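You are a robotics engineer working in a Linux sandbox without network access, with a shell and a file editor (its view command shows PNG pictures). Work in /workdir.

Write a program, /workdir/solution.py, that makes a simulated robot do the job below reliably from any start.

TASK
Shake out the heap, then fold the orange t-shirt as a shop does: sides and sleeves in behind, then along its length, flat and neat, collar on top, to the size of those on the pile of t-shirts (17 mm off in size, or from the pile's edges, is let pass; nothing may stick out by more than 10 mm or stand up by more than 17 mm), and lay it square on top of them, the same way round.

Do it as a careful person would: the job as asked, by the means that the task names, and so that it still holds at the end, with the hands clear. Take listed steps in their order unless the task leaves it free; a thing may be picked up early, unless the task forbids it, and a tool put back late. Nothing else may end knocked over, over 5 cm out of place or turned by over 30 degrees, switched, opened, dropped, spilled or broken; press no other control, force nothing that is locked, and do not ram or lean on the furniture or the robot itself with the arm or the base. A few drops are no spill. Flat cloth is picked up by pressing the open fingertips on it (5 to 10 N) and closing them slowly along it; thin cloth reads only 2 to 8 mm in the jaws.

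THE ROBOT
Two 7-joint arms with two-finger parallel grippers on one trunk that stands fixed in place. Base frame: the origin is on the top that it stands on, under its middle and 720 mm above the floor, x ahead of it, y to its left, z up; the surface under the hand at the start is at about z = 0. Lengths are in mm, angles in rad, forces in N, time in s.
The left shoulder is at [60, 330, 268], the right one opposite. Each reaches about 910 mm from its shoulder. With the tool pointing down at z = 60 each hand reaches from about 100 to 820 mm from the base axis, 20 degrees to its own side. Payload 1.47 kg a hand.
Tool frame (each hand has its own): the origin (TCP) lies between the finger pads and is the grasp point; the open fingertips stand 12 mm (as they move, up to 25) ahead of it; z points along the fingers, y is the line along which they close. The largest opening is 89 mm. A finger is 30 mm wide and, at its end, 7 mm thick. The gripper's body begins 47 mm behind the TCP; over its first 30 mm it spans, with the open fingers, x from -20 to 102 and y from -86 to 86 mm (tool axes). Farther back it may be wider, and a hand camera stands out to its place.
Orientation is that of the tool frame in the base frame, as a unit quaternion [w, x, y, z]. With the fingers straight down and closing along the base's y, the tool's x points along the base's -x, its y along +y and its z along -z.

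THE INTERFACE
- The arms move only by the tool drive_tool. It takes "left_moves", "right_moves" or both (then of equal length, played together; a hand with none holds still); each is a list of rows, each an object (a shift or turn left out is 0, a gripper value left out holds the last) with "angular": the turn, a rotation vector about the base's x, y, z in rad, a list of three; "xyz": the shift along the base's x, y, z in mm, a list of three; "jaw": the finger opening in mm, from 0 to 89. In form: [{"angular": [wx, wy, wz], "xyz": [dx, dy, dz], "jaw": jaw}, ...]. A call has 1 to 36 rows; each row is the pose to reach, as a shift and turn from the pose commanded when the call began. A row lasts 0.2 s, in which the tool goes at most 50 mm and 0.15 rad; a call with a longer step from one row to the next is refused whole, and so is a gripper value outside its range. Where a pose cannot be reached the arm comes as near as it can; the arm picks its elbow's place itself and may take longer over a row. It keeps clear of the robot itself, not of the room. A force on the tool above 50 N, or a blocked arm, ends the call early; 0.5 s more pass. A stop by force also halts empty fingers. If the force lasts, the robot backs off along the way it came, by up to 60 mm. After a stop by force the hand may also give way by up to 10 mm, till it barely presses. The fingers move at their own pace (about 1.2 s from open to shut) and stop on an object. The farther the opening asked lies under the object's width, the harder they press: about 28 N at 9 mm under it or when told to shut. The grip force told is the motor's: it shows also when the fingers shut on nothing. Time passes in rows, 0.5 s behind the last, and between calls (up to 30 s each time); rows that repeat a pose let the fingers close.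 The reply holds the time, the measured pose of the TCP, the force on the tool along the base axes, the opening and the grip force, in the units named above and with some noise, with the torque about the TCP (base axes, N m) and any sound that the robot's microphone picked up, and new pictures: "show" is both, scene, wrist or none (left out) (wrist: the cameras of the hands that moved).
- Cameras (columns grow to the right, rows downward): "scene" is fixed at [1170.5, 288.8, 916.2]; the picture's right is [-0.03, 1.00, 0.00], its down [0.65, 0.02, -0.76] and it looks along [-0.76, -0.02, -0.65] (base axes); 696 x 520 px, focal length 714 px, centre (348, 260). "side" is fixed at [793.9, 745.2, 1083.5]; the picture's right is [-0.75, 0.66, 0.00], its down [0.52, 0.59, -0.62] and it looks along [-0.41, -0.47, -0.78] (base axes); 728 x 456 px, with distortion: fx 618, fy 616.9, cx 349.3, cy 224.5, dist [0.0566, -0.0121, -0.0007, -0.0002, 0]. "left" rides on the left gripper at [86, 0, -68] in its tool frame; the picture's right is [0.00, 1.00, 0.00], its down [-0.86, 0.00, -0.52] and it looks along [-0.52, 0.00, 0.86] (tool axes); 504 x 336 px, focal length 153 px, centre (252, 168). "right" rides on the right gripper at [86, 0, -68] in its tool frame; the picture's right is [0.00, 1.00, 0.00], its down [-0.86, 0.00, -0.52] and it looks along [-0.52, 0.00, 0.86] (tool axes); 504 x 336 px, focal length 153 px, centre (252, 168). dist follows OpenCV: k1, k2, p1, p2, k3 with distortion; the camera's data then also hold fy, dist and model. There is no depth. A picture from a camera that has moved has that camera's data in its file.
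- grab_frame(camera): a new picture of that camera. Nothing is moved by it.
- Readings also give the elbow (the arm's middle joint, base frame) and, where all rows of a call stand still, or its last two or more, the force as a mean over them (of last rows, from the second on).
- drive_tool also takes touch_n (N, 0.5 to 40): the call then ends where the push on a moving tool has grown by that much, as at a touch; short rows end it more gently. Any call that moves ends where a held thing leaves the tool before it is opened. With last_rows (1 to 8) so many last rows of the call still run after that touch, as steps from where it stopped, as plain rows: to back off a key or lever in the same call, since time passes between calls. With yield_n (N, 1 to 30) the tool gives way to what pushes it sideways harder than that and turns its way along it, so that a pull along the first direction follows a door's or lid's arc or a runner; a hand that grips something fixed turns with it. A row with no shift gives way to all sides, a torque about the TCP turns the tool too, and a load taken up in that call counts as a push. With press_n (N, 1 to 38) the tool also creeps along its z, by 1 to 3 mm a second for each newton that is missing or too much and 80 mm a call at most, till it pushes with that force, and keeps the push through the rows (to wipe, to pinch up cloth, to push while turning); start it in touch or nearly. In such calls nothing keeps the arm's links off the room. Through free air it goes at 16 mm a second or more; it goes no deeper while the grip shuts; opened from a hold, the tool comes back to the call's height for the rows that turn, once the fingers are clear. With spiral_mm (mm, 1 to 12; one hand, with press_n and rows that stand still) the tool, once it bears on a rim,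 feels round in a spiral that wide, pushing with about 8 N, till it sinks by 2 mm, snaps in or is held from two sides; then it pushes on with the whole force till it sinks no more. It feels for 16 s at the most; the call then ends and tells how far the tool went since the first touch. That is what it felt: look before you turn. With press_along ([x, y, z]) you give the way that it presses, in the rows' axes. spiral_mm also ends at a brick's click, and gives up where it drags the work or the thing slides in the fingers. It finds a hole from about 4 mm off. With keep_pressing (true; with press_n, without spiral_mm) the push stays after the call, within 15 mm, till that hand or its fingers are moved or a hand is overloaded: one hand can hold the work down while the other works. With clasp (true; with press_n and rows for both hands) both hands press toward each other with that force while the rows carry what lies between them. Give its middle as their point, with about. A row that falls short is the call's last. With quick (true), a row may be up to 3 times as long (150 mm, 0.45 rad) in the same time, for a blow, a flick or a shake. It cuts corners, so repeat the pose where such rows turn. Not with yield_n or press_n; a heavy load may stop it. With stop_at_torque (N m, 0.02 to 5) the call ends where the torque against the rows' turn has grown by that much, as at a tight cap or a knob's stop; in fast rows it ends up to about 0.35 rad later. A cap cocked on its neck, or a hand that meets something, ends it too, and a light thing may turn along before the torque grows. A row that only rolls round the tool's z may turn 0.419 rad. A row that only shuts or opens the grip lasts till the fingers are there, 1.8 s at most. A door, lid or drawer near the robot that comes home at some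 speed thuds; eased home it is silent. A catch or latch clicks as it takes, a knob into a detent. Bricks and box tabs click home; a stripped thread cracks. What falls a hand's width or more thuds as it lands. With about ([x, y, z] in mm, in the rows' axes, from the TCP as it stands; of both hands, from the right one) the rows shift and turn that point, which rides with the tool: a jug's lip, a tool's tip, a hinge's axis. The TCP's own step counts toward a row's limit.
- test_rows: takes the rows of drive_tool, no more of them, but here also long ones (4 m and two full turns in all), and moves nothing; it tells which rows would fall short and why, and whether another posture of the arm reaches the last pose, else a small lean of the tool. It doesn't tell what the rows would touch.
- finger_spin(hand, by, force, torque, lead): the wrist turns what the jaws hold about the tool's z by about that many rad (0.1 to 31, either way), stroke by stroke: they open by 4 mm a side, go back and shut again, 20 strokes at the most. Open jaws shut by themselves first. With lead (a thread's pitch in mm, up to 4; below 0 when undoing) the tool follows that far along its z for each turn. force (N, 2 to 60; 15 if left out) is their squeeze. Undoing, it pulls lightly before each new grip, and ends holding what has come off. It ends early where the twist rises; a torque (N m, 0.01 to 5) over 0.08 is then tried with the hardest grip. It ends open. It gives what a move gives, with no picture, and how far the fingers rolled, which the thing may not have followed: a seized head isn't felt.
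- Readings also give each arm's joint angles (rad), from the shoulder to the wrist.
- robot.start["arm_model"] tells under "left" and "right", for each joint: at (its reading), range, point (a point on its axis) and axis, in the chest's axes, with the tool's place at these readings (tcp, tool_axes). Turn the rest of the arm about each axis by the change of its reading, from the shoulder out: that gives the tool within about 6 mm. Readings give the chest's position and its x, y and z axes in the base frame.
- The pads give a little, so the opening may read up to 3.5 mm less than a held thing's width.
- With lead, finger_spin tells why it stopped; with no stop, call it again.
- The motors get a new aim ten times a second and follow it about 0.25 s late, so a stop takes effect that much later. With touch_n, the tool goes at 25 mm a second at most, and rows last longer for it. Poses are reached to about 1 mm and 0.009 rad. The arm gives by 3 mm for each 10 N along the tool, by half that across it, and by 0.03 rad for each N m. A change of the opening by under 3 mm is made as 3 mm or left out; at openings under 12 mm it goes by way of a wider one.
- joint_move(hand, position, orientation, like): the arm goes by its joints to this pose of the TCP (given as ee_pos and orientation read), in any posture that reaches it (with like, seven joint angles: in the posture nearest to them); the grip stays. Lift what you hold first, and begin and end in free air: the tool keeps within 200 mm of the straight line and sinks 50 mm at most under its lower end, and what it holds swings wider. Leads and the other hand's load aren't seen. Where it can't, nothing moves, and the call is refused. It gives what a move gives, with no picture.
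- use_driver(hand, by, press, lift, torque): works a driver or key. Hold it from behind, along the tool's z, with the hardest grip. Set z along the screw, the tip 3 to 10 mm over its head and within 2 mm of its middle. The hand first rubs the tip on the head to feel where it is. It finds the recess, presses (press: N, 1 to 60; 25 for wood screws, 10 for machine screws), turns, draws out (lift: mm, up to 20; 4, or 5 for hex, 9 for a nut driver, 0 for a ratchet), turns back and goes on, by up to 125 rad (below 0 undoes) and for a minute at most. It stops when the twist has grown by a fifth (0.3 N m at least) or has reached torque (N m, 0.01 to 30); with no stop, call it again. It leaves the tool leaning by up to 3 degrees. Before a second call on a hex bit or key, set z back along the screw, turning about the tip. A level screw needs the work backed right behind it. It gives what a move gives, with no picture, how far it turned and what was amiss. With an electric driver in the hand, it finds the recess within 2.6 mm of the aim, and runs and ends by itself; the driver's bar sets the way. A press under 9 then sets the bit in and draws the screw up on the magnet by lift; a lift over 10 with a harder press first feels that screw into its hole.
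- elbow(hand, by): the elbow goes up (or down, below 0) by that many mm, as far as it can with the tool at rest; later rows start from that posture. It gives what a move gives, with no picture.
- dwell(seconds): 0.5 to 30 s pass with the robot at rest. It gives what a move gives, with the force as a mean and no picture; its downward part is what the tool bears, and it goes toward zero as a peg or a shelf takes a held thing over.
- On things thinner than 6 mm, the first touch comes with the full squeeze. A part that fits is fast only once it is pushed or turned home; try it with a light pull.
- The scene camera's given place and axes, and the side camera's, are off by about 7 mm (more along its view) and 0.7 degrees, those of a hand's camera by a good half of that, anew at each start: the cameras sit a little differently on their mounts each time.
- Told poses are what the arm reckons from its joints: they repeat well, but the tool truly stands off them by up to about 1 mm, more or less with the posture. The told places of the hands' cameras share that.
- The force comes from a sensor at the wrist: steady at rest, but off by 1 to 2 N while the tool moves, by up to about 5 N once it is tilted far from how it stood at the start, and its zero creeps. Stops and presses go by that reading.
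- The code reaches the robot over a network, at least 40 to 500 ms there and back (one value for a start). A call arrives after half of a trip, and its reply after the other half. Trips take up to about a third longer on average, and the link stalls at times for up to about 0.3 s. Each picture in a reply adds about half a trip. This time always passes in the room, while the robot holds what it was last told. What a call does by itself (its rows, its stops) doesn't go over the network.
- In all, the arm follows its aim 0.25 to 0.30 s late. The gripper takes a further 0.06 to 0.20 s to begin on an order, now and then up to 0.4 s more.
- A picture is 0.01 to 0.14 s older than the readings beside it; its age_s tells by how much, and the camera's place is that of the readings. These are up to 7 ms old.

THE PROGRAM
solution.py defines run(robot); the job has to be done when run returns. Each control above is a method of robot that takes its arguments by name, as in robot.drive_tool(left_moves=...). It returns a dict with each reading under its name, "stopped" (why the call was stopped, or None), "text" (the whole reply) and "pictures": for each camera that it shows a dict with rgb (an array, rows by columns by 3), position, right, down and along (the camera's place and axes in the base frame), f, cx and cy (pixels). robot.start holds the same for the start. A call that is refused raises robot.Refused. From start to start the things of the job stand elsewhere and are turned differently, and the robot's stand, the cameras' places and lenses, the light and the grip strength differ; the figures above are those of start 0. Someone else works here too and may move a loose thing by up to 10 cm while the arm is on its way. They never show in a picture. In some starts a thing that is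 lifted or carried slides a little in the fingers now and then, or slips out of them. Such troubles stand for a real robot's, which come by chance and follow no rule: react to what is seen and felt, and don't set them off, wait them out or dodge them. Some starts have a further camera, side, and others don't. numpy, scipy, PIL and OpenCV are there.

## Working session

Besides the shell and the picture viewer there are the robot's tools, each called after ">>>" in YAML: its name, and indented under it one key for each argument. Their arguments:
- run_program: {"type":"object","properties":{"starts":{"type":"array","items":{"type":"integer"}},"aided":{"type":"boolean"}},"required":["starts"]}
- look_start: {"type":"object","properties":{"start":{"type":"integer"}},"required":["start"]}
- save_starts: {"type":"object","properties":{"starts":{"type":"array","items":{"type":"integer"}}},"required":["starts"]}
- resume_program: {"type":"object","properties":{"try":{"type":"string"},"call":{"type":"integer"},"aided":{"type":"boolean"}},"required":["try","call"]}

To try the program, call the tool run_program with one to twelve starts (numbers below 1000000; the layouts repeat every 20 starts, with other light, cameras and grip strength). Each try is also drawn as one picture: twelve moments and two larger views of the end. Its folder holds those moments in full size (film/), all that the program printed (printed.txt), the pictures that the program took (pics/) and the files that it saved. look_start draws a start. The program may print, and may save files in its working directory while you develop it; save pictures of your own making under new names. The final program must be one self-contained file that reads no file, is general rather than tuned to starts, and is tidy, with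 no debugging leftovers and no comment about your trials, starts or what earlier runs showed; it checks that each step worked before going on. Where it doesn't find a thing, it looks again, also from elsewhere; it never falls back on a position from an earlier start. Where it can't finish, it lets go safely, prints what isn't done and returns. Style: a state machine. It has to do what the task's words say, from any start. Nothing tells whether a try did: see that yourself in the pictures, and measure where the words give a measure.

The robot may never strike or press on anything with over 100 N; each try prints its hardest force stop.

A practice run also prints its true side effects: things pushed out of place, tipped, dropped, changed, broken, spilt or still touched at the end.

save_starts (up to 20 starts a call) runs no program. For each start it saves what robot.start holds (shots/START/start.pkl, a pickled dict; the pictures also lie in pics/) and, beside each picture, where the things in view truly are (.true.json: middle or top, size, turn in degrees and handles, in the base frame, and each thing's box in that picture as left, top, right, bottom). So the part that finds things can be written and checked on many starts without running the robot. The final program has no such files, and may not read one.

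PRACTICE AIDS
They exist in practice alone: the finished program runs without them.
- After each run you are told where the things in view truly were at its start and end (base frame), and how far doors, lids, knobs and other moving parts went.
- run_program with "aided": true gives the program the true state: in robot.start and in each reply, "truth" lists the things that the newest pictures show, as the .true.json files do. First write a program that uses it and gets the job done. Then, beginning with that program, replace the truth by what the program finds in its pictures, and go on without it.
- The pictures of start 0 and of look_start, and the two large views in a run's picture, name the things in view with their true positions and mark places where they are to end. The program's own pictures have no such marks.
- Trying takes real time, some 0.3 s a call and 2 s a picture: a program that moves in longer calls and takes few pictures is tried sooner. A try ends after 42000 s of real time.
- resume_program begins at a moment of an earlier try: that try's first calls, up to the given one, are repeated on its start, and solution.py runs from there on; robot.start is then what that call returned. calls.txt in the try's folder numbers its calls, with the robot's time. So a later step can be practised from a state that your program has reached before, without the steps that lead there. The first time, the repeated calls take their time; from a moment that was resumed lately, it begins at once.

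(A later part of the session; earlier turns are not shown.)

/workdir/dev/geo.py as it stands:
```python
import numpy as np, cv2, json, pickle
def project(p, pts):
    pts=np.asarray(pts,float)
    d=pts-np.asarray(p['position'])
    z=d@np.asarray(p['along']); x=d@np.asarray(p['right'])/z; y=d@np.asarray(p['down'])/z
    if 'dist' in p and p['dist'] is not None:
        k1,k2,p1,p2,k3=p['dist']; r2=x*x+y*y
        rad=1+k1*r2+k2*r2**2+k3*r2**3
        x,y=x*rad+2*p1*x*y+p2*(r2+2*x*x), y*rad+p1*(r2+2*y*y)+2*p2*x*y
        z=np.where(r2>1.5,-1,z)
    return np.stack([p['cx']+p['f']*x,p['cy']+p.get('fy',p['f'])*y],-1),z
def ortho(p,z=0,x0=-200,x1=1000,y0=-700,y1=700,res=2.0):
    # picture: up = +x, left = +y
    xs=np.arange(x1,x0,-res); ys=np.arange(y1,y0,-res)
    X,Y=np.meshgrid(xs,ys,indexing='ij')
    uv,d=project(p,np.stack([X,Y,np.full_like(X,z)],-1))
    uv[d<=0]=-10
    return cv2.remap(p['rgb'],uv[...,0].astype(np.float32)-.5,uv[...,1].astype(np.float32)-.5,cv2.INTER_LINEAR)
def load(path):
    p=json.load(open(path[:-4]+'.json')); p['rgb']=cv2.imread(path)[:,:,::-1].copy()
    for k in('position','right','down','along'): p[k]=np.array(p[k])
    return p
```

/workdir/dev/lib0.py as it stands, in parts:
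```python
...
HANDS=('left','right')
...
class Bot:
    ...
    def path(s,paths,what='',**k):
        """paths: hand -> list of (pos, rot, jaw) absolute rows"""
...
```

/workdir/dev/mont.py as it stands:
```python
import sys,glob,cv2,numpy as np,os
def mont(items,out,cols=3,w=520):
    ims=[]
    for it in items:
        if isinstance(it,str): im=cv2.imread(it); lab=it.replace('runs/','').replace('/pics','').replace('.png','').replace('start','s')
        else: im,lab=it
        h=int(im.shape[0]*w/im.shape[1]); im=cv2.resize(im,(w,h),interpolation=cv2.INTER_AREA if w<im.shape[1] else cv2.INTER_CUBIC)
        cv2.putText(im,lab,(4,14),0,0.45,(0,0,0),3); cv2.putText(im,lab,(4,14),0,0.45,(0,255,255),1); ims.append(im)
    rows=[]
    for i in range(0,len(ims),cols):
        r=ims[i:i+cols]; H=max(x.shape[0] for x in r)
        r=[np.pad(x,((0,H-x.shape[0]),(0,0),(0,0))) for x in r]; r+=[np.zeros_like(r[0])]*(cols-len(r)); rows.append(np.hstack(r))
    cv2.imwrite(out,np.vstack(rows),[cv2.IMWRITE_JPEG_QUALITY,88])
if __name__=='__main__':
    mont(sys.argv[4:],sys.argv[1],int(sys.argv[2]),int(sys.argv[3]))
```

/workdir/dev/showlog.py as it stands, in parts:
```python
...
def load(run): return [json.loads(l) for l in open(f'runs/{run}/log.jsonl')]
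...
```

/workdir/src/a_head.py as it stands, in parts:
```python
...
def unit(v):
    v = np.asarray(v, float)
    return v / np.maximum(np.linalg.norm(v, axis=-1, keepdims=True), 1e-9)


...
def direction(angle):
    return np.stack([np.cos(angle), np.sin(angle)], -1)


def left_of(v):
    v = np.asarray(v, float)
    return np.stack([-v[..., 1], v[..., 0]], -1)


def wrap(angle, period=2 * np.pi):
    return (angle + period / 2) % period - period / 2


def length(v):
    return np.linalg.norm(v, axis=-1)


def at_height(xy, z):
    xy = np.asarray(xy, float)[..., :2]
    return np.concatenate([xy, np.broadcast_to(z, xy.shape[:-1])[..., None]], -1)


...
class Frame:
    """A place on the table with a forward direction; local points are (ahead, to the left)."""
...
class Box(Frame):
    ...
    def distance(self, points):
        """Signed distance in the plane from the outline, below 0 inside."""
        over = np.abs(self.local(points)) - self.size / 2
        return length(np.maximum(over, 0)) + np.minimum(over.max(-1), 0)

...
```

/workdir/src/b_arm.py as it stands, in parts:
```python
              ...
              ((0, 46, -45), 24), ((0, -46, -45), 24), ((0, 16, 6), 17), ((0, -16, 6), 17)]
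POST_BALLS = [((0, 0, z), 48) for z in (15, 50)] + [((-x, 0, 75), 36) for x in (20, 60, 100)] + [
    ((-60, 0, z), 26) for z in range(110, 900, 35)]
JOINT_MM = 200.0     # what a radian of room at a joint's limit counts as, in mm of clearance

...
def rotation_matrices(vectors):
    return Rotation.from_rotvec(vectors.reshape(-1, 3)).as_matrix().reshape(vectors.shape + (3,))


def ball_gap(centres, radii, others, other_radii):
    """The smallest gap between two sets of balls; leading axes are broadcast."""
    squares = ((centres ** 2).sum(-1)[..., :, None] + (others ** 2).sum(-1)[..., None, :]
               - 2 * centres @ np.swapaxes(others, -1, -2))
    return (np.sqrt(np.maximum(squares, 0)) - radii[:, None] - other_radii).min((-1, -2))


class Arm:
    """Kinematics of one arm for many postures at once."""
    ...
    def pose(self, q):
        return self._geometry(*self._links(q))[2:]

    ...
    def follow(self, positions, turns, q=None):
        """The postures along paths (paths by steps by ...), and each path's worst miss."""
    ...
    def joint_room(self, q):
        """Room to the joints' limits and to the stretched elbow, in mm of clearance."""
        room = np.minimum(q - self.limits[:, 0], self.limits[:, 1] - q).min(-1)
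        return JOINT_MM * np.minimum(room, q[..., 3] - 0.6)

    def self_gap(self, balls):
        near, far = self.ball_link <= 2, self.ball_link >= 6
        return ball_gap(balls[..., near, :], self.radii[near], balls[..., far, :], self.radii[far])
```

View /workdir/view/a.jpg

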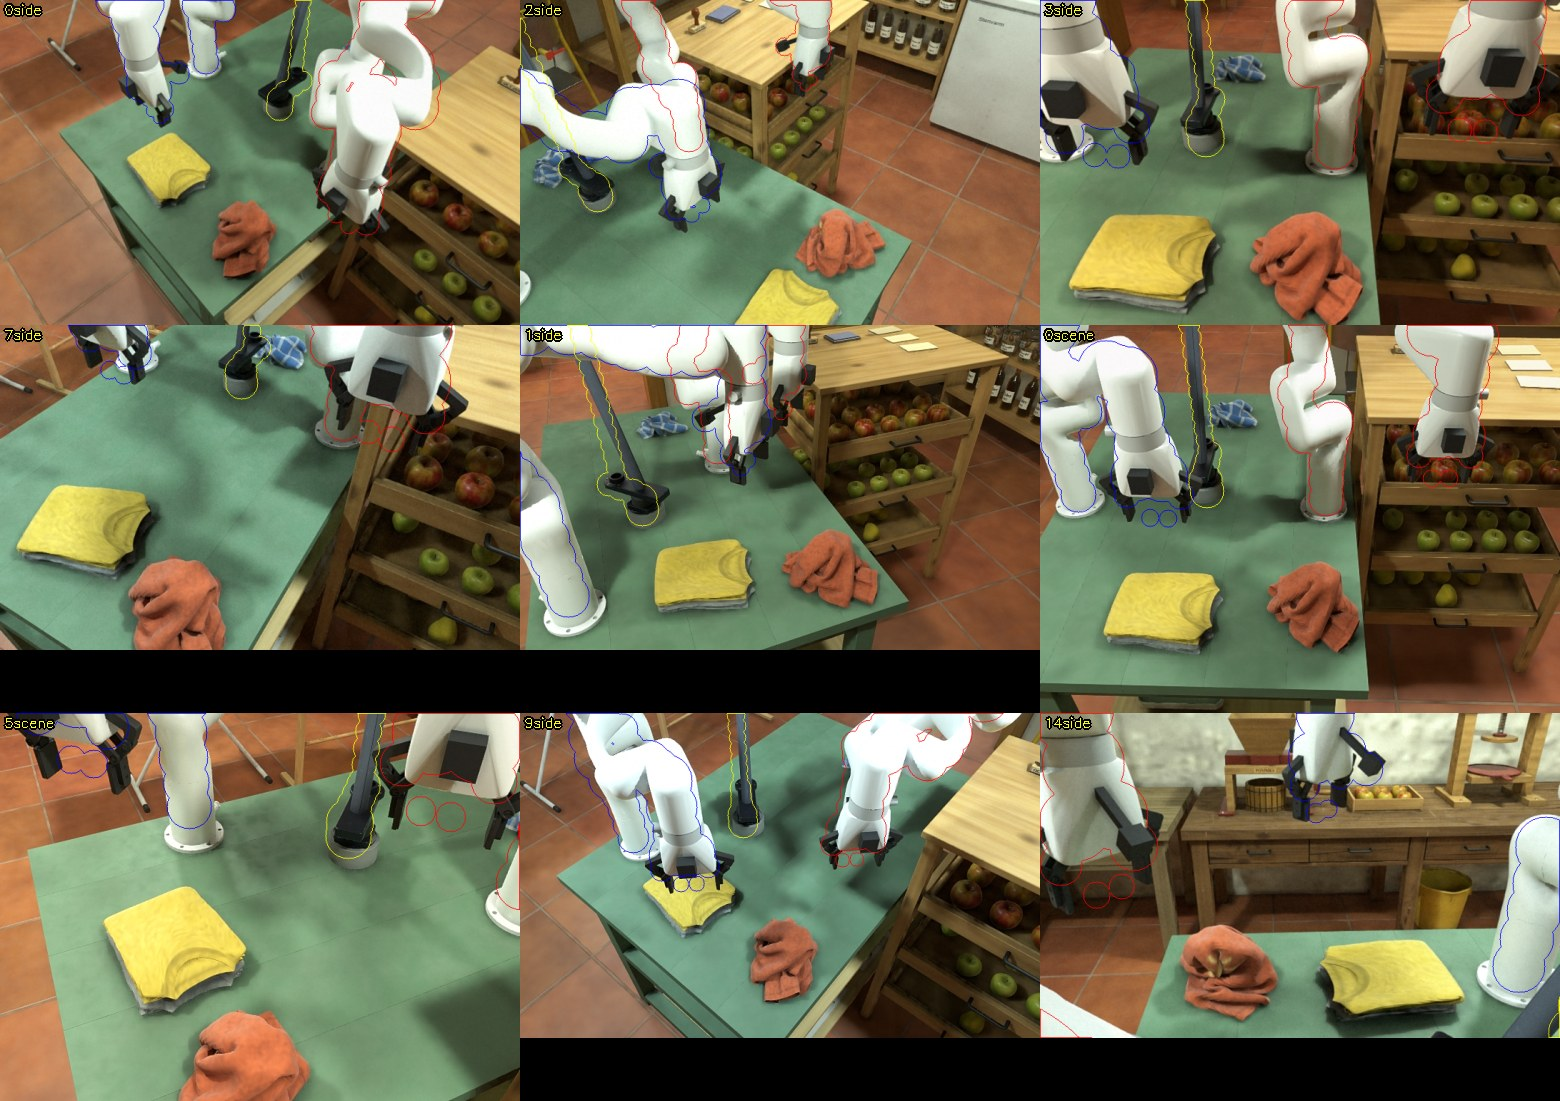

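```bash
cd /workdir; python3 - <<'E'
s=open('src/b_arm.py').read()
a=s.index('POST_BALLS'); b=s.index('JOINT_MM')
s=s[:a]+'''POST_BALLS = ([((0, 0, 15), 46)] + [((x, 0, 60), 38) for x in (18, -30, -85)]
              + [((-48, 0, z), 26) for z in range(100, 900, 40)])
'''+s[b:]
open('src/b_arm.py','w').write(s)
E
cat > src/c_plan.py <<'E'

# ---------------------------------------------------------------- planning of hand paths
# A track is an array of key poses, each [x, y, z of the fingertips, heading of the closing line,
# lean of the fingers along that line, 1 where the hand is in the air and may lean any way].

TIP = 25.0               # from the TCP to the half-shut fingertips
FINGER_WIDTH = 30.0
FURNITURE_TOP = 345.0    # the arms stay above this wherever the floor is not seen beside the table
SAFE = 0.0               # margins are in mm beyond the clearance that is asked for
AMPLE = 25.0


def key(xy, z, closing, lean=0.0, free=0.0):
    xy = np.asarray(xy, float)
    return np.stack(np.broadcast_arrays(xy[..., 0], xy[..., 1], z, closing, lean, free), -1).astype(float)


def track(*keys):
    return np.stack(np.broadcast_arrays(*keys), -2)


def raised(keys, by):
    return keys + by * np.array([0, 0, 1, 0, 0, 0])


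def subdivide(keys, counts):
    parts = [keys[..., i, None, :] + (keys[..., i + 1, None, :] - keys[..., i, None, :])
             * (np.arange(1, n + 1) / n)[:, None] for i, n in enumerate(counts)]
    return np.concatenate([keys[..., :1, :]] + parts, -2)


def steps_between(keys, mm, rad):
    change = np.diff(keys, axis=-2)
    need = np.maximum(length(change[..., :3]) / mm, length(change[..., 3:5]) / rad)
    return np.maximum(np.ceil(need.reshape(-1, need.shape[-1]).max(0) - 1e-6), 1).astype(int)


def tool_poses(arm, keys):
    """TCP positions and orientations for key poses, leaning as far as the arm's reach asks for."""
    offset = keys[..., :2] - arm.shoulder[:2]
    radial, closing = unit(offset), direction(keys[..., 3])
    leans = np.linspace(-0.7, 1.2, 39)
    out = length(offset)[..., None] - 272 * np.sin(leans) - 76 * np.cos(leans)
    up = keys[..., 2:3] + 272 * np.cos(leans) - 76 * np.sin(leans) - arm.shoulder[2]
    span = np.hypot(out, up)
    strain = np.maximum(np.maximum(span - 615, 165 - span), np.maximum(110 - out, 0))
    weight = np.exp(-(strain + 25 * np.abs(leans) - (strain + 25 * np.abs(leans)).min(-1, keepdims=True)))
    need = (weight * leans).sum(-1) / weight.sum(-1)
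    across = left_of(closing)
    share = (radial * across).sum(-1)
    pitch = np.clip((need - keys[..., 4] * (radial * closing).sum(-1) * (np.abs(need) > 0.02))
                    * share / np.maximum(share ** 2, 0.3), -0.5, 0.5)
    free = keys[..., 5:6]
    lean = keys[..., 4:5] * closing + (1 - free) * pitch[..., None] * across + free * need[..., None] * radial
    upright = np.stack([at_height(across, 0), at_height(closing, 0), np.broadcast_to(-UP, keys[..., :3].shape)], -1)
    turns = rotation_matrices(at_height(-left_of(lean), 0)) @ upright
    corner_drop = np.abs(turns[..., 2, 0]) * FINGER_WIDTH / 2
    return keys[..., :3] - TIP * turns[..., 2] + corner_drop[..., None] * UP, turns


def flipped(keys):
    """The same fingertip path with the hand turned by half a turn."""
    return keys * [1, 1, 1, 1, -1, 1] + [0, 0, 0, np.pi, 0, 0]


@dataclass
class Plan:
    """For each track: which hand follows it, its keys as that hand takes them, and the postures."""
    margin: float
    hands: tuple
    flips: tuple
    tracks: list
    postures: list

    def keys(self, tracks):
        return {hand: flipped(t) if flip else t for hand, flip, t in zip(self.hands, self.flips, tracks)}


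class Planner:
    """Rates paths by their clearance from the room, the pile and the robot itself."""

    def __init__(self, start):
        self.arms = {hand: Arm(start, hand) for hand in HANDS}
        self.post = np.array([c for c, _ in POST_BALLS], float), np.array([r for _, r in POST_BALLS], float)
        self.room = None
        self.pile = None

    def clearance(self, hand, q):
        """The margin of each posture, and the arm's balls."""
        arm = self.arms[hand]
        balls = arm.balls(q)
        moving = arm.ball_link >= 2
        centres, radii, finger = balls[..., moving, :], arm.radii[moving], arm.is_finger[moving]
        bottom = centres[..., 2] - radii
        gaps = [arm.joint_room(q) - 6, arm.self_gap(balls) - 15, ball_gap(centres, radii, *self.post) - 12,
                np.where(finger, np.inf, bottom - 8).min(-1)]
        if self.room is not None:
            beside = self.room.furniture_distance(centres) - radii - 10
            gaps.append(np.maximum(beside, bottom - FURNITURE_TOP).min(-1))
        if self.pile is not None:
            gap = np.maximum(self.pile.distance(centres) - radii, bottom - self.pile.top)
            gaps.append(np.where(finger, 3 * gap + 15, gap - 8).min(-1))
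        return np.min(gaps, 0), balls

    def between_arms(self, balls):
        return ball_gap(balls["left"], self.arms["left"].radii, balls["right"], self.arms["right"].radii) - 14

    def rate(self, hand, keys, counts, q=None):
        """Margins, postures and balls for a batch of tracks that one hand is to follow."""
        arm = self.arms[hand]
        positions, turns = tool_poses(arm, subdivide(keys, counts))
        postures, miss = arm.follow(positions, turns, q)
        margins, balls = self.clearance(hand, postures)
        return np.minimum(margins.min(1), np.where(miss > 3, -miss, np.inf)), postures, balls.astype(np.float32)

    def plans(self, tracks, orders=None, coarse=False):
        """The best plan for each of a batch of jobs; tracks holds one or two arrays (jobs by keys by 6)."""
        counts = steps_between(np.array(tracks), *((130, 0.6) if coarse else (60, 0.3)))
        orders = orders or list(itertools.permutations(HANDS, len(tracks)))
        best = [None] * len(tracks[0])
        for hands in orders:
            rated = [[self.rate(hand, flipped(t) if flip else t, counts) for flip in (False, True)]
                     for hand, t in zip(hands, tracks)]
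            for flips in itertools.product((False, True), repeat=len(tracks)):
                parts = [options[flip] for options, flip in zip(rated, flips)]
                margins = np.min([part[0] for part in parts], 0)
                hopeful = np.flatnonzero(margins > [-np.inf if b is None else min(b[1].margin, AMPLE) - 3 for b in best])
                if len(hopeful) == 0:
                    continue
                balls = {hand: part[2][hopeful] for hand, part in zip(hands, parts)}
                for hand in HANDS:
                    balls.setdefault(hand, self.parked_balls(hand))
                margins[hopeful] = np.minimum(margins[hopeful], self.between_arms(balls).min(-1))
                for i in hopeful:
                    postures = [part[1][i] for part in parts]
                    score = min(margins[i], AMPLE) + 0.03 * margins[i] - 0.5 * sum(np.abs(q[:, 6]).max() for q in postures)
                    if best[i] is None or score > best[i][0]:
                        best[i] = score, Plan(margins[i], hands, flips, [t[i] for t in tracks], postures)
        return [plan for _, plan in best]

    def best_plan(self, jobs, orders=None, costs=0.0):
        """The best of several jobs, each a list of tracks: its number and its plan."""
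        plans = self.plans([np.array(role) for role in zip(*jobs)], orders)
        i = int(np.argmax([min(plan.margin, AMPLE) - 50 * (plan.margin < SAFE) for plan in plans] - np.array(costs)))
        return i, plans[i]

    def parked_key(self, hand):
        shoulder = self.arms[hand].shoulder
        return key(shoulder[:2] + [230, 0], 430, -np.pi / 2, 0, 1)

    def posture(self, hand, keys):
        return self.arms[hand].posture(*tool_poses(self.arms[hand], keys[None]))[0][0]

    def parked_balls(self, hand):
        return self.arms[hand].balls(self.posture(hand, self.parked_key(hand))).astype(np.float32)

E
cat > dev/env.py <<'E'
import sys,json,pickle,time,glob; sys.path.insert(0,'/workdir/dev')
import numpy as np
LAY={int(k):v for k,v in json.load(open('/workdir/dev/layouts.json')).items()}
def source(parts='abc'):
    return ''.join(open(f).read() for f in sorted(glob.glob('/workdir/src/?_*.py')) if f.split('/')[-1][0] in parts)
E
cat > /tmp/p.py <<'E'
import sys; sys.path.insert(0,'dev')
from env import *; exec(source('abc'))
class Room:
    def __init__(s,l):
        s.F=Frame(np.array(l['corner']),l['ang'])
        s.table=Box(s.F.world([-800,-400]),l['ang'],np.array([1600,800.]))
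        s.rack=Box(s.F.world([-360-400,400]),l['ang'],np.array([800,800.]))
    def furniture_distance(s,p): return s.rack.distance(p)
W,L,FW=318,440,189
def world(o,ang,a,b): return o+np.asarray(a)[...,None]*direction(ang)+np.asarray(b)[...,None]*left_of(direction(ang))
def lay(o,ang):
    return [track(key(world(o,ang,L+15,s*145),L,ang,0,1),key(world(o,ang,15,s*145),3,ang,0,1)) for s in(1,-1)]
def side(o,ang,s):
    out=[]
    for a,b in((20,148),(365,205)):
        h=b-94
        out.append(track(key(world(o,ang,a,s*b),60,ang+np.pi/2),key(world(o,ang,a,s*b),3,ang+np.pi/2),key(world(o,ang,a,s*94),h*.8,ang+np.pi/2),key(world(o,ang,a,s*(94-h)),10,ang+np.pi/2)))
    return out
def half(o,ang,D):
    return [track(key(world(o,ang,12,s*70),3,ang),key(world(o,ang,12-D,s*70),15,ang),key(world(o,ang,L/2-D,s*70),190,ang,0,1),key(world(o,ang,L-25-D,s*70),20,ang,0,1)) for s in(1,-1)]
def packet(o,ang,D,pile):
    t=wrap(pile.angle-(ang+np.pi)); e=ang+t
    return [track(key(world(o,ang,L-20-D,s*70),3,ang),key(world(o,ang,L/2-D,s*70),230,ang,0,1),key(pile.world([-115,-s*70]),290,e,0,1),key(pile.world([100,-s*70]),50,e,0,1)) for s in(1,-1)]
def cloth_cost(o,ang,room,pile):
    def pts(A,B): 
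        a,b=np.meshgrid(A,B); return world(o[:,None],ang[:,None],a.ravel(),b.ravel())
    def robot(p): return np.minimum(np.minimum(length(p-[60,330]),length(p-[60,-330]))-66,length(p-[5,0])-50)
    strip=pts(np.linspace(0,L,16),[-94,-30,30,94]); flap=pts(np.linspace(0,L-20,16),[-159,159]); sl=pts([300,360,420],[-225,225]); gr=np.concatenate([pts([20],[-148,148]),pts([365],[-200,200])],1)
    m=lambda x:np.maximum(x,0).max(1)
    hard=m(5-pile.distance(strip))+m(room.table.distance(strip)+10)+m(5-robot(np.concatenate([strip,flap,gr],1)))+m(room.table.distance(gr)+8)+m(25-pile.distance(gr))
    soft=.25*m(-pile.distance(flap))+.25*m(room.table.distance(flap))+.15*m(-pile.distance(sl))+.15*m(room.table.distance(sl))+.2*m(-robot(sl))
    return hard,soft
for s in map(int,sys.argv[1:]):
    l=LAY[s]; d=pickle.load(open(f'shots/{s}/start.pkl','rb')); P=Planner(d); P.room=Room(l)
    c=(np.array(l['pile'])*.5+np.array(l['grey'])*.5); P.pile=Box(c,np.radians(l['pyaw']+90),np.array([235.,202]),42)
    t0=time.time()
    g=np.array(np.meshgrid(np.arange(200,520,15.),np.arange(-300,320,15.),np.radians(np.arange(0,360,6.)))).reshape(3,-1).T
    g=g[np.abs(wrap(P.pile.angle-g[:,2]-np.pi))<2.0]
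    ang=g[:,2]; o=g[:,:2]-direction(ang)*L/2
    hard,soft=cloth_cost(o,ang,P.room,P.pile); cost=hard+soft
    rng=np.random.default_rng(0); idx=np.argsort(cost+rng.uniform(0,12,len(cost)))[:120]; o,ang,hard,soft=o[idx],ang[idx],hard[idx],soft[idx]
    M=lambda tr:np.array([p.margin for p in P.plans(tr,coarse=True)])
    ml=M(lay(o,ang)); ms=[M(side(o,ang,k)) for k in(1,-1)]
    seq=[np.minimum(*[M([t]) for t in side(o,ang,k)]) for k in(1,-1)]
    hp=[]
    for D in(0,70,140):
        off=np.maximum(P.room.table.distance(np.stack([world(o,ang,L/2-D,k*94) for k in(1,-1)],1)),-P.pile.distance(np.stack([world(o,ang,a-D,k*94) for k in(1,-1) for a in(0,70,140)],1)).min(1,keepdims=True)).max(1)
        hp.append(np.minimum(np.minimum(M(half(o,ang,D)),M(packet(o,ang,D,P.pile))),-3*off+10))
    tot=np.minimum(np.min([ml,np.maximum(ms[0],seq[0]-10),np.maximum(ms[1],seq[1]-10),np.max(hp,0)],0),25)-hard-soft
    for i in np.argsort(-tot)[:2]:
        print(s,'o',np.round(o[i]),'ang',round(np.degrees(ang[i])),'tot %.0f hard %.0f soft %.0f | lay %.0f side %.0f %.0f seq %.0f %.0f hp'%(tot[i],hard[i],soft[i],ml[i],ms[0][i],ms[1][i],seq[0][i],seq[1][i]),np.round([h[i] for h in hp]),'t %.0f'%(time.time()-t0),flush=True)
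E
export OMP_NUM_THREADS=1; (python3 /tmp/p.py 0 1 2 3 4 5 6 7 8 9 > /tmp/o1 2>&1 & python3 /tmp/p.py 10 11 12 13 14 15 16 17 18 19 > /tmp/o2 2>&1; wait); cat /tmp/o1 /tmp/o2
```

```text
0 o [215. 160.] ang 270 tot -35 hard 3 soft 9 | lay -3 side -0 -26 seq -0 12 hp [-37. -23. -31.] t 20
0 o [215. 175.] ang 270 tot -36 hard 4 soft 10 | lay -2 side 15 -27 seq 15 -1 hp [-56. -23. -31.] t 20
1 o [526.  -5.] ang 150 tot -66 hard 6 soft 15 | lay -26 side -9 -32 seq -9 -32 hp [-51. -46. -44.] t 17
1 o [511.  10.] ang 150 tot -66 hard 6 soft 16 | lay -42 side -22 -33 seq -22 -33 hp [-51. -49. -44.] t 17
2 o [400. 116.] ang 240 tot -37 hard 0 soft 0 | lay -5 side -1 -1 seq -1 4 hp [-37. -40. -41.] t 17
2 o [381. 110.] ang 258 tot -38 hard 0 soft 0 | lay -7 side -1 18 seq -1 23 hp [-38. -40. -41.] t 17
3 o [215. 175.] ang 270 tot -46 hard 9 soft 16 | lay -2 side -1 -27 seq -1 -1 hp [-56. -21. -31.] t 17
3 o [215. 190.] ang 270 tot -51 hard 9 soft 16 | lay -2 side 10 -27 seq 11 -15 hp [-49. -21. -39.] t 17
4 o [483.  21.] ang 144 tot -75 hard 0 soft 17 | lay -9 side -33 -51 seq -33 -51 hp [-59. -58. -58.] t 19
4 o [468.  36.] ang 144 tot -78 hard 5 soft 15 | lay -47 side -25 -47 seq -25 -47 hp [-62. -58. -58.] t 19
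5 o [438. 249.] ang 216 tot -45 hard 0 soft 1 | lay -37 side -4 -14 seq -4 -13 hp [ -44. -103. -105.] t 17
5 o [451. 215.] ang 210 tot -45 hard 1 soft 0 | lay -44 side -1 -9 seq -1 -9 hp [ -36.  -94. -100.] t 17
6 o [496. -50.] ang 150 tot -70 hard 10 soft 15 | lay -13 side -26 -37 seq -26 -37 hp [-55. -45. -45.] t 18
6 o [511. -65.] ang 150 tot -70 hard 11 soft 14 | lay -18 side -17 -37 seq -17 -37 hp [-47. -45. -45.] t 18
7 o [312. 144.] ang 276 tot -17 hard 0 soft 0 | lay -14 side 5 -10 seq 5 -5 hp [-17. -22. -31.] t 21
7 o [282.  89.] ang 288 tot -17 hard 0 soft 0 | lay -5 side 3 -22 seq 3 6 hp [-49. -49. -17.] t 21
8 o [505.  44.] ang 168 tot -64 hard 2 soft 9 | lay -53 side 21 -5 seq 21 1 hp [-77. -60. -52.] t 18
8 o [520.  14.] ang 168 tot -65 hard 0 soft 13 | lay -27 side 21 23 seq 21 33 hp [-63. -52. -52.] t 18
9 o [496.  25.] ang 150 tot -52 hard 0 soft 5 | lay -44 side -35 -33 seq -35 -33 hp [-54. -52. -47.] t 16
9 o [541. -20.] ang 150 tot -54 hard 0 soft 7 | lay -20 side -1 -31 seq -1 -31 hp [-48. -47. -47.] t 16
10 o [393. 279.] ang 216 tot -47 hard 8 soft 2 | lay -28 side -23 -5 seq -23 -5 hp [ -37.  -97. -100.] t 21
10 o [521.   1.] ang 156 tot -50 hard 0 soft 5 | lay -37 side -1 6 seq -1 10 hp [-68. -46. -45.] t 21
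11 o [521.   1.] ang 156 tot -43 hard 0 soft 5 | lay -37 side 2 5 seq 2 8 hp [-67. -46. -38.] t 17
11 o [520.  29.] ang 168 tot -43 hard 0 soft 8 | lay -14 side -1 21 seq -1 24 hp [-69. -41. -35.] t 17
12 o [541. -20.] ang 150 tot -56 hard 0 soft 11 | lay -20 side -1 -37 seq -1 -37 hp [-48. -44. -44.] t 16
12 o [505.  59.] ang 168 tot -57 hard 7 soft 13 | lay -21 side 7 -17 seq 7 -17 hp [-76. -78. -36.] t 16
13 o [614. 128.] ang 186 tot -27 hard 0 soft 0 | lay -27 side -7 22 seq -7 26 hp [ -23.  -94. -331.] t 18
13 o [615. 105.] ang 180 tot -28 hard 0 soft 0 | lay -13 side -1 20 seq -1 5 hp [ -28.  -87. -155.] t 18
14 o [496. -50.] ang 150 tot -76 hard 3 soft 18 | lay -13 side -1 -34 seq -1 -34 hp [-55. -55. -55.] t 18
14 o [511. -65.] ang 150 tot -79 hard 7 soft 17 | lay -17 side 14 -34 seq 14 -34 hp [-55. -55. -55.] t 18
15 o [393. 279.] ang 216 tot -49 hard 8 soft 1 | lay -31 side -1 -5 seq -1 -5 hp [ -40. -100. -104.] t 17
15 o [514.  22.] ang 162 tot -49 hard 0 soft 5 | lay -44 side -1 20 seq -1 33 hp [-76. -48. -45.] t 17
16 o [520.  29.] ang 168 tot -50 hard 0 soft 5 | lay -13 side 11 21 seq 11 21 hp [-70. -48. -45.] t 18
16 o [514.  22.] ang 162 tot -51 hard 0 soft 2 | lay -42 side -1 20 seq -1 33 hp [-76. -49. -49.] t 18
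17 o [468. -39.] ang 144 tot -89 hard 3 soft 19 | lay -7 side -42 -66 seq -43 -66 hp [-66. -62. -62.] t 20
17 o [483. -54.] ang 144 tot -89 hard 0 soft 23 | lay -5 side -24 -66 seq -24 -66 hp [-62. -62. -62.] t 20
18 o [451. 215.] ang 210 tot -46 hard 1 soft 0 | lay -44 side -1 -13 seq -1 -13 hp [-39. -98. -99.] t 19
18 o [423. 249.] ang 216 tot -47 hard 8 soft 0 | lay -39 side -1 -7 seq -1 -7 hp [ -38.  -99. -102.] t 19
19 o [423. 249.] ang 216 tot -49 hard 8 soft 0 | lay -39 side -19 -10 seq -19 -10 hp [ -41. -101. -105.] t 16
19 o [535.  -1.] ang 168 tot -49 hard 0 soft 7 | lay -27 side -1 -32 seq -1 -32 hp [-48. -42. -43.] t 16
```

```bash
cd /workdir; python3 - <<'E'
s=open('/tmp/p.py').read()
open('/workdir/dev/study.py','w').write(s[:s.index('for s in map')]+'''
def why(P,plan):
    out=[]; B={}
    for h,q,t,f in zip(plan.hands,plan.postures,plan.tracks,plan.flips):
        arm=P.arms[h]; b=arm.balls(q); B[h]=b; mv=arm.ball_link>=2; c,r,fi=b[:,mv],arm.radii[mv],arm.is_finger[mv]; bot=c[...,2]-r
        g=dict(joint=arm.joint_room(q)-6,self=arm.self_gap(b)-15,post=ball_gap(c,r,*P.post)-12,room=np.maximum(P.room.furniture_distance(c)-r-10,bot-FURNITURE_TOP).min(-1))
        gap=np.maximum(P.pile.distance(c)-r,bot-P.pile.top); g['pile']=np.where(fi,3*gap+15,gap-8).min(-1)
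        for k,v in g.items():
            if v.min()<10: i=v.argmin(); out.append(f"{h[0]}{int(f)} {k} {v.min():.0f}@{i}/{len(v)} p{np.round(arm.pose(q[i:i+1])[0][0]).tolist()} q{np.round(q[i],1).tolist()}".replace('.0,',',').replace(', ',','))
    for h in HANDS: B.setdefault(h,P.parked_balls(h))
    v=P.between_arms(B)
    if v.min()<10: out.append(f'arms {v.min():.0f}@{v.argmin()}/{len(v)}')
    return f'{plan.margin:.0f} {[h[0]+str(int(f)) for h,f in zip(plan.hands,plan.flips)]} '+' ; '.join(out)
def setup(s):
    l=LAY[s]; d=pickle.load(open(f'shots/{s}/start.pkl','rb')); P=Planner(d); P.room=Room(l)
    c=(np.array(l['pile'])*.5+np.array(l['grey'])*.5); P.pile=Box(c,np.radians(l['pyaw']+90),np.array([235.,202]),42); return P
''')
E
cat > /tmp/q.py <<'E'
exec(open('dev/study.py').read())
for s,o,a,D in((10,(521,1),156,70),(1,(526,-5),150,70),(2,(400,116),240,0),(17,(468,-39),144,70),(13,(614,128),186,0)):
    P=setup(s); o=np.array([o],float); a=np.radians([a])
    for n,t in(('lay',lay(o,a)),('s+',side(o,a,1)),('s-',side(o,a,-1)),('half',half(o,a,D)),('pack',packet(o,a,D,P.pile))):
        print(s,n,why(P,P.plans(t)[0]))
E
python3 /tmp/q.py
```

```text
10 lay -38 ['r1', 'l1'] r1 pile -1@11/12 p[448,-125,28.0] q[1.2,0.4,-0.7,2.3,0.4,0.6,-1.0] ; l1 room -38@11/12 p[566,140,28.0] q[0.1,0.5,0.2,1.9,-0.2,0.7,1.6]
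10 s+ -1 ['r0', 'l0'] r0 pile -1@1/8 p[443,-126,28.0] q[0.5,0.3,0,2.4,-0,0.5,0.9]
10 s- 6 ['r0', 'l0'] l0 room 6@1/8 p[275,335,30.0] q[-0,-0.3,0.1,3,-0.1,0.6,-0.3]
10 half -32 ['r1', 'l1'] arms -32@12/13
10 pack -46 ['r1', 'l0'] l0 joint 0@0/21 p[229,205,30.0] q[0.6,-0.4,0.1,3.1,-0.2,0.5,-1.1] ; arms -46@0/21
1 lay -35 ['r1', 'l0'] r1 pile -1@11/12 p[440,-123,28.0] q[1.1,0.3,-0.6,2.4,0.4,0.5,-0.8] ; l0 room -35@10/12 p[551,148,68.0] q[-0.1,0.4,0.5,2,-0.3,0.8,-1.5]
1 s+ -8 ['r0', 'l0'] r0 pile -8@1/8 p[435,-123,28.0] q[0.5,0.2,0,2.4,-0,0.5,1.0] ; l0 post 4@1/8 p[107,-0,28.0] q[1.4,0,-0,2.7,0,0.4,0.9]
1 s- -33 ['r0', 'l0'] l0 room -33@1/8 p[313,355,28.0] q[-0.1,-0.2,0,3,-0,0.4,-0.6]
1 half -31 ['r1', 'l1'] arms -31@2/13
1 pack -46 ['r1', 'l0'] l0 joint 2@0/20 p[258,231,28.0] q[0.5,-0.4,-0,3.1,0,0.4,-1.7] ; arms -46@0/20
2 lay -1 ['l0', 'r1'] l0 pile -1@11/12 p[518,31,28.0] q[0.7,0.5,-0.1,1.9,0.1,0.7,-0.0]
2 s+ -1 ['l1', 'r0'] l1 pile -1@1/8 p[518,25,28.0] q[0.6,0.5,0,1.9,-0,0.7,-1.5]
2 s- -2 ['l1', 'r0'] r0 post -2@1/8 p[41,-96,29.0] q[1.7,-0.3,-0.1,3,0.1,0.5,0.5]
2 half -7 ['r0', 'l1'] l1 joint -7@1/12 p[333,141,40.0] q[0.6,-0,0,2.7,-0,0.4,-3.1] ; arms 10@11/12
2 pack -38 ['r0', 'l1'] arms -38@16/20
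17 lay -8 ['r1', 'l0'] r1 post -2@0/12 p[15,111,465.0] q[1.7,-0,0,1.4,0,1.8,0.7] ; r1 pile -1@11/12 p[369,-147,28.0] q[1.4,0.1,-0.8,2.6,0.2,0.4,-0.6] ; l0 room -8@5/12 p[347,228,266.0] q[-0.1,-0.6,0.4,2.5,0.2,1.3,-2.1]
17 s+ -43 ['l0', 'r1'] l0 pile 8@1/8 p[365,-147,28.0] q[1,0.6,-0,1.8,0,0.7,0.4] ; r1 post -43@1/8 p[52,10,28.0] q[1.6,0,0,2.7,0,0.4,-0.9]
17 s- -67 ['r0', 'l0'] l0 room -67@1/8 p[295,340,29.0] q[-0.1,-0.3,0.1,3,-0.1,0.5,-0.6]
17 half -31 ['r1', 'l1'] r1 pile 3@0/13 p[417,-89,28.0] q[0.6,0.3,0,2.4,0,0.5,-0.3] ; arms -31@0/13
17 pack -62 ['r1', 'l0'] l0 joint -14@0/21 p[227,224,29.0] q[0.6,-0.5,-0,3.2,0,0.5,-1.7] ; arms -62@10/21
13 lay -28 ['r1', 'l0'] r1 room -28@11/12 p[614,-18,28.0] q[0.8,0.8,-0.3,1.5,0.3,0.9,-1.3] ; l0 room 3@11/12 p[584,271,28.0] q[0.8,0.6,-0.7,2,0.6,0.8,-1.8]
13 s+ -7 ['l1', 'r0'] l1 room -7@0/8 p[609,-21,85.0] q[0.6,0.8,-0,1.3,-0,1,-2.5] ; r0 pile -1@1/8 p[272,-114,28.0] q[0.8,-0.1,-0,2.8,0,0.4,0.7]
13 s- 22 ['r1', 'l0'] 
13 half -23 ['r0', 'l1'] r0 room -23@0/12 p[609,57,28.0] q[0.6,0.9,0,1.2,0,1,2.1] ; l1 room -8@0/12 p[595,196,28.0] q[0.2,0.6,-0,1.9,-0,0.7,1.9] ; arms 7@11/12
13 pack -4 ['r0', 'l1'] l1 joint -4@14/21 p[156,-192,315.0] q[1.2,0.2,0.3,1.6,-0,1.4,3.0] ; arms -4@0/21
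```

```bash
cd /workdir; cat > /tmp/q.py <<'E'
exec(open('dev/study.py').read())
from geo import *; from mont import *
it=[]
for s,c in((0,'side'),(2,'side'),(3,'side'),(1,'side'),(13,'side'),(0,'scene')):
    d=pickle.load(open(f'shots/{s}/start.pkl','rb')); p=d['pictures'][c]; im=np.ascontiguousarray(p['rgb'][:,:,::-1]); F=Room(LAY[s]).F
    def line(a,b,col):
        uv,dd=project(p,[np.r_[F.world(np.array(x[:2],float)),x[2]] for x in np.linspace(a,b,12)])
        cv2.polylines(im,[uv[dd>0].astype(np.int32)],False,col,1)
    U,Wd,Z=-400,30,330
    line((U,Wd,Z),(U-500,Wd,Z),(0,0,255)); line((U,Wd,Z),(U,Wd+400,Z),(0,0,255)); line((U,Wd,Z),(U,Wd,-300),(0,0,255)); line((0,0,0),(-900,0,0),(255,0,255))
    it.append((im,f'{s}{c}'))
mont(it,'view/a.jpg',2,760)
E
python3 /tmp/q.py
```

```text
(no output)
```

View /workdir/view/a.jpg

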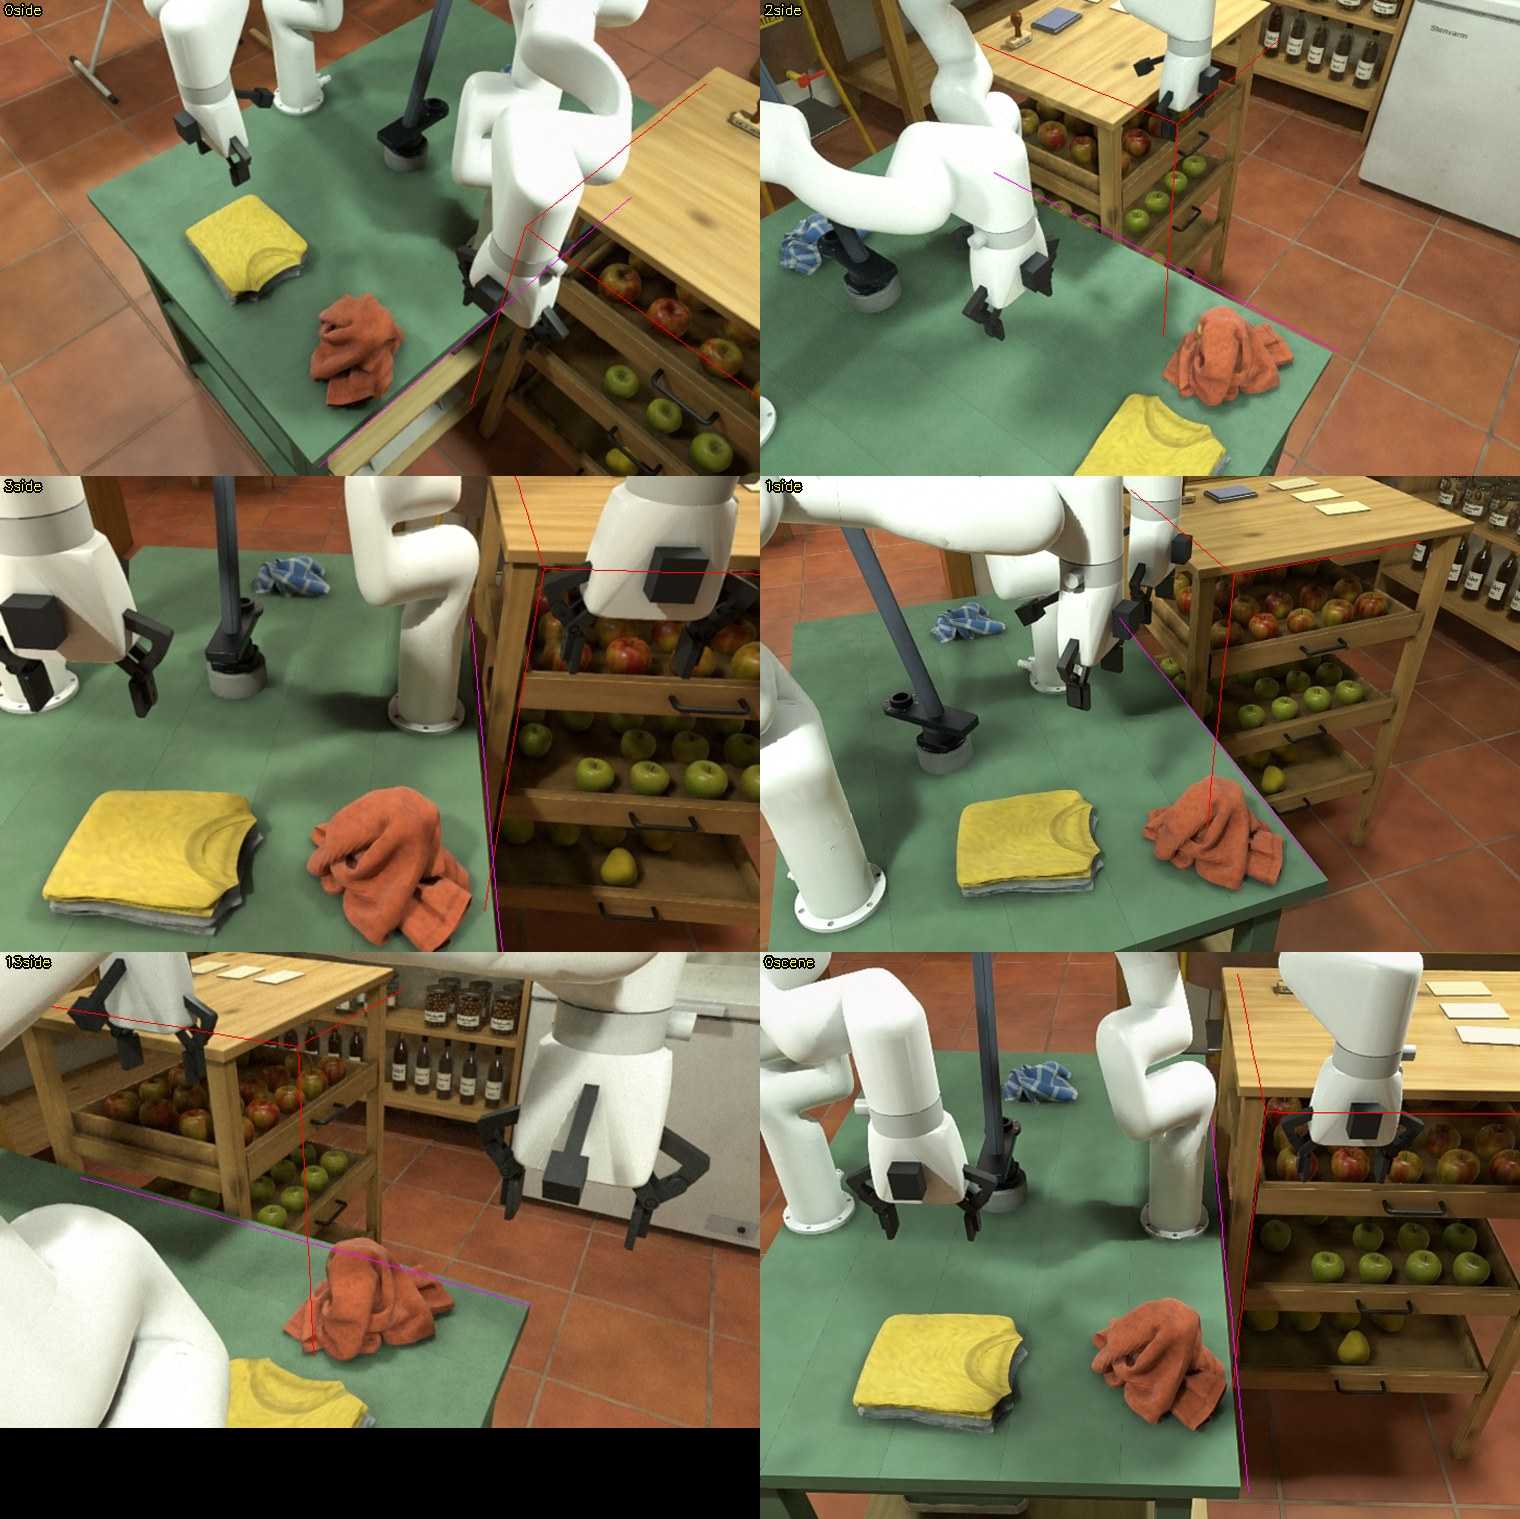

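```bash
cd /workdir; cat > /tmp/q.py <<'E'
exec(open('dev/study.py').read())
from geo import *
obs=[(2,'side',(336.2,115.9)),(3,'side',(484.7,78.5)),(1,'side',(421.5,91)),(13,'side',(208.8,106.3)),(0,'scene',(437.7,123.6))]
D={s:pickle.load(open(f'shots/{s}/start.pkl','rb')) for s,_,_ in obs}
f=lambda x:np.concatenate([project(D[s]['pictures'][c],np.r_[Room(LAY[s]).F.world(x[:2]),x[2]])[0]-uv for s,c,uv in obs])
r=least_squares(f,[-400,0,330.]); print(r.x,np.round(r.fun))
from mont import *
it=[]
for s in(0,1,2,13,14,4):
    fs=sorted(glob.glob(f'runs/006_start{s}/pics/*_left.png')); p=load(fs[1])
    im=ortho(p,0,-100,900,-600,700,2.5)[:,:,::-1].copy(); F=Room(LAY[s]).F
    q=F.world(r.x[:2]); cv2.circle(im,(int((700-q[1])/2.5),int((900-q[0])/2.5)),5,(255,0,255),2)
    it.append((im,str(s)))
mont(it,'view/a.jpg',3,520)
E
python3 /tmp/q.py
```

```text
[-530.58079996    7.49544637  290.99445682] [  2.   2.   4.  -3. -10.  -2.   2.   1.   2.   3.]
```

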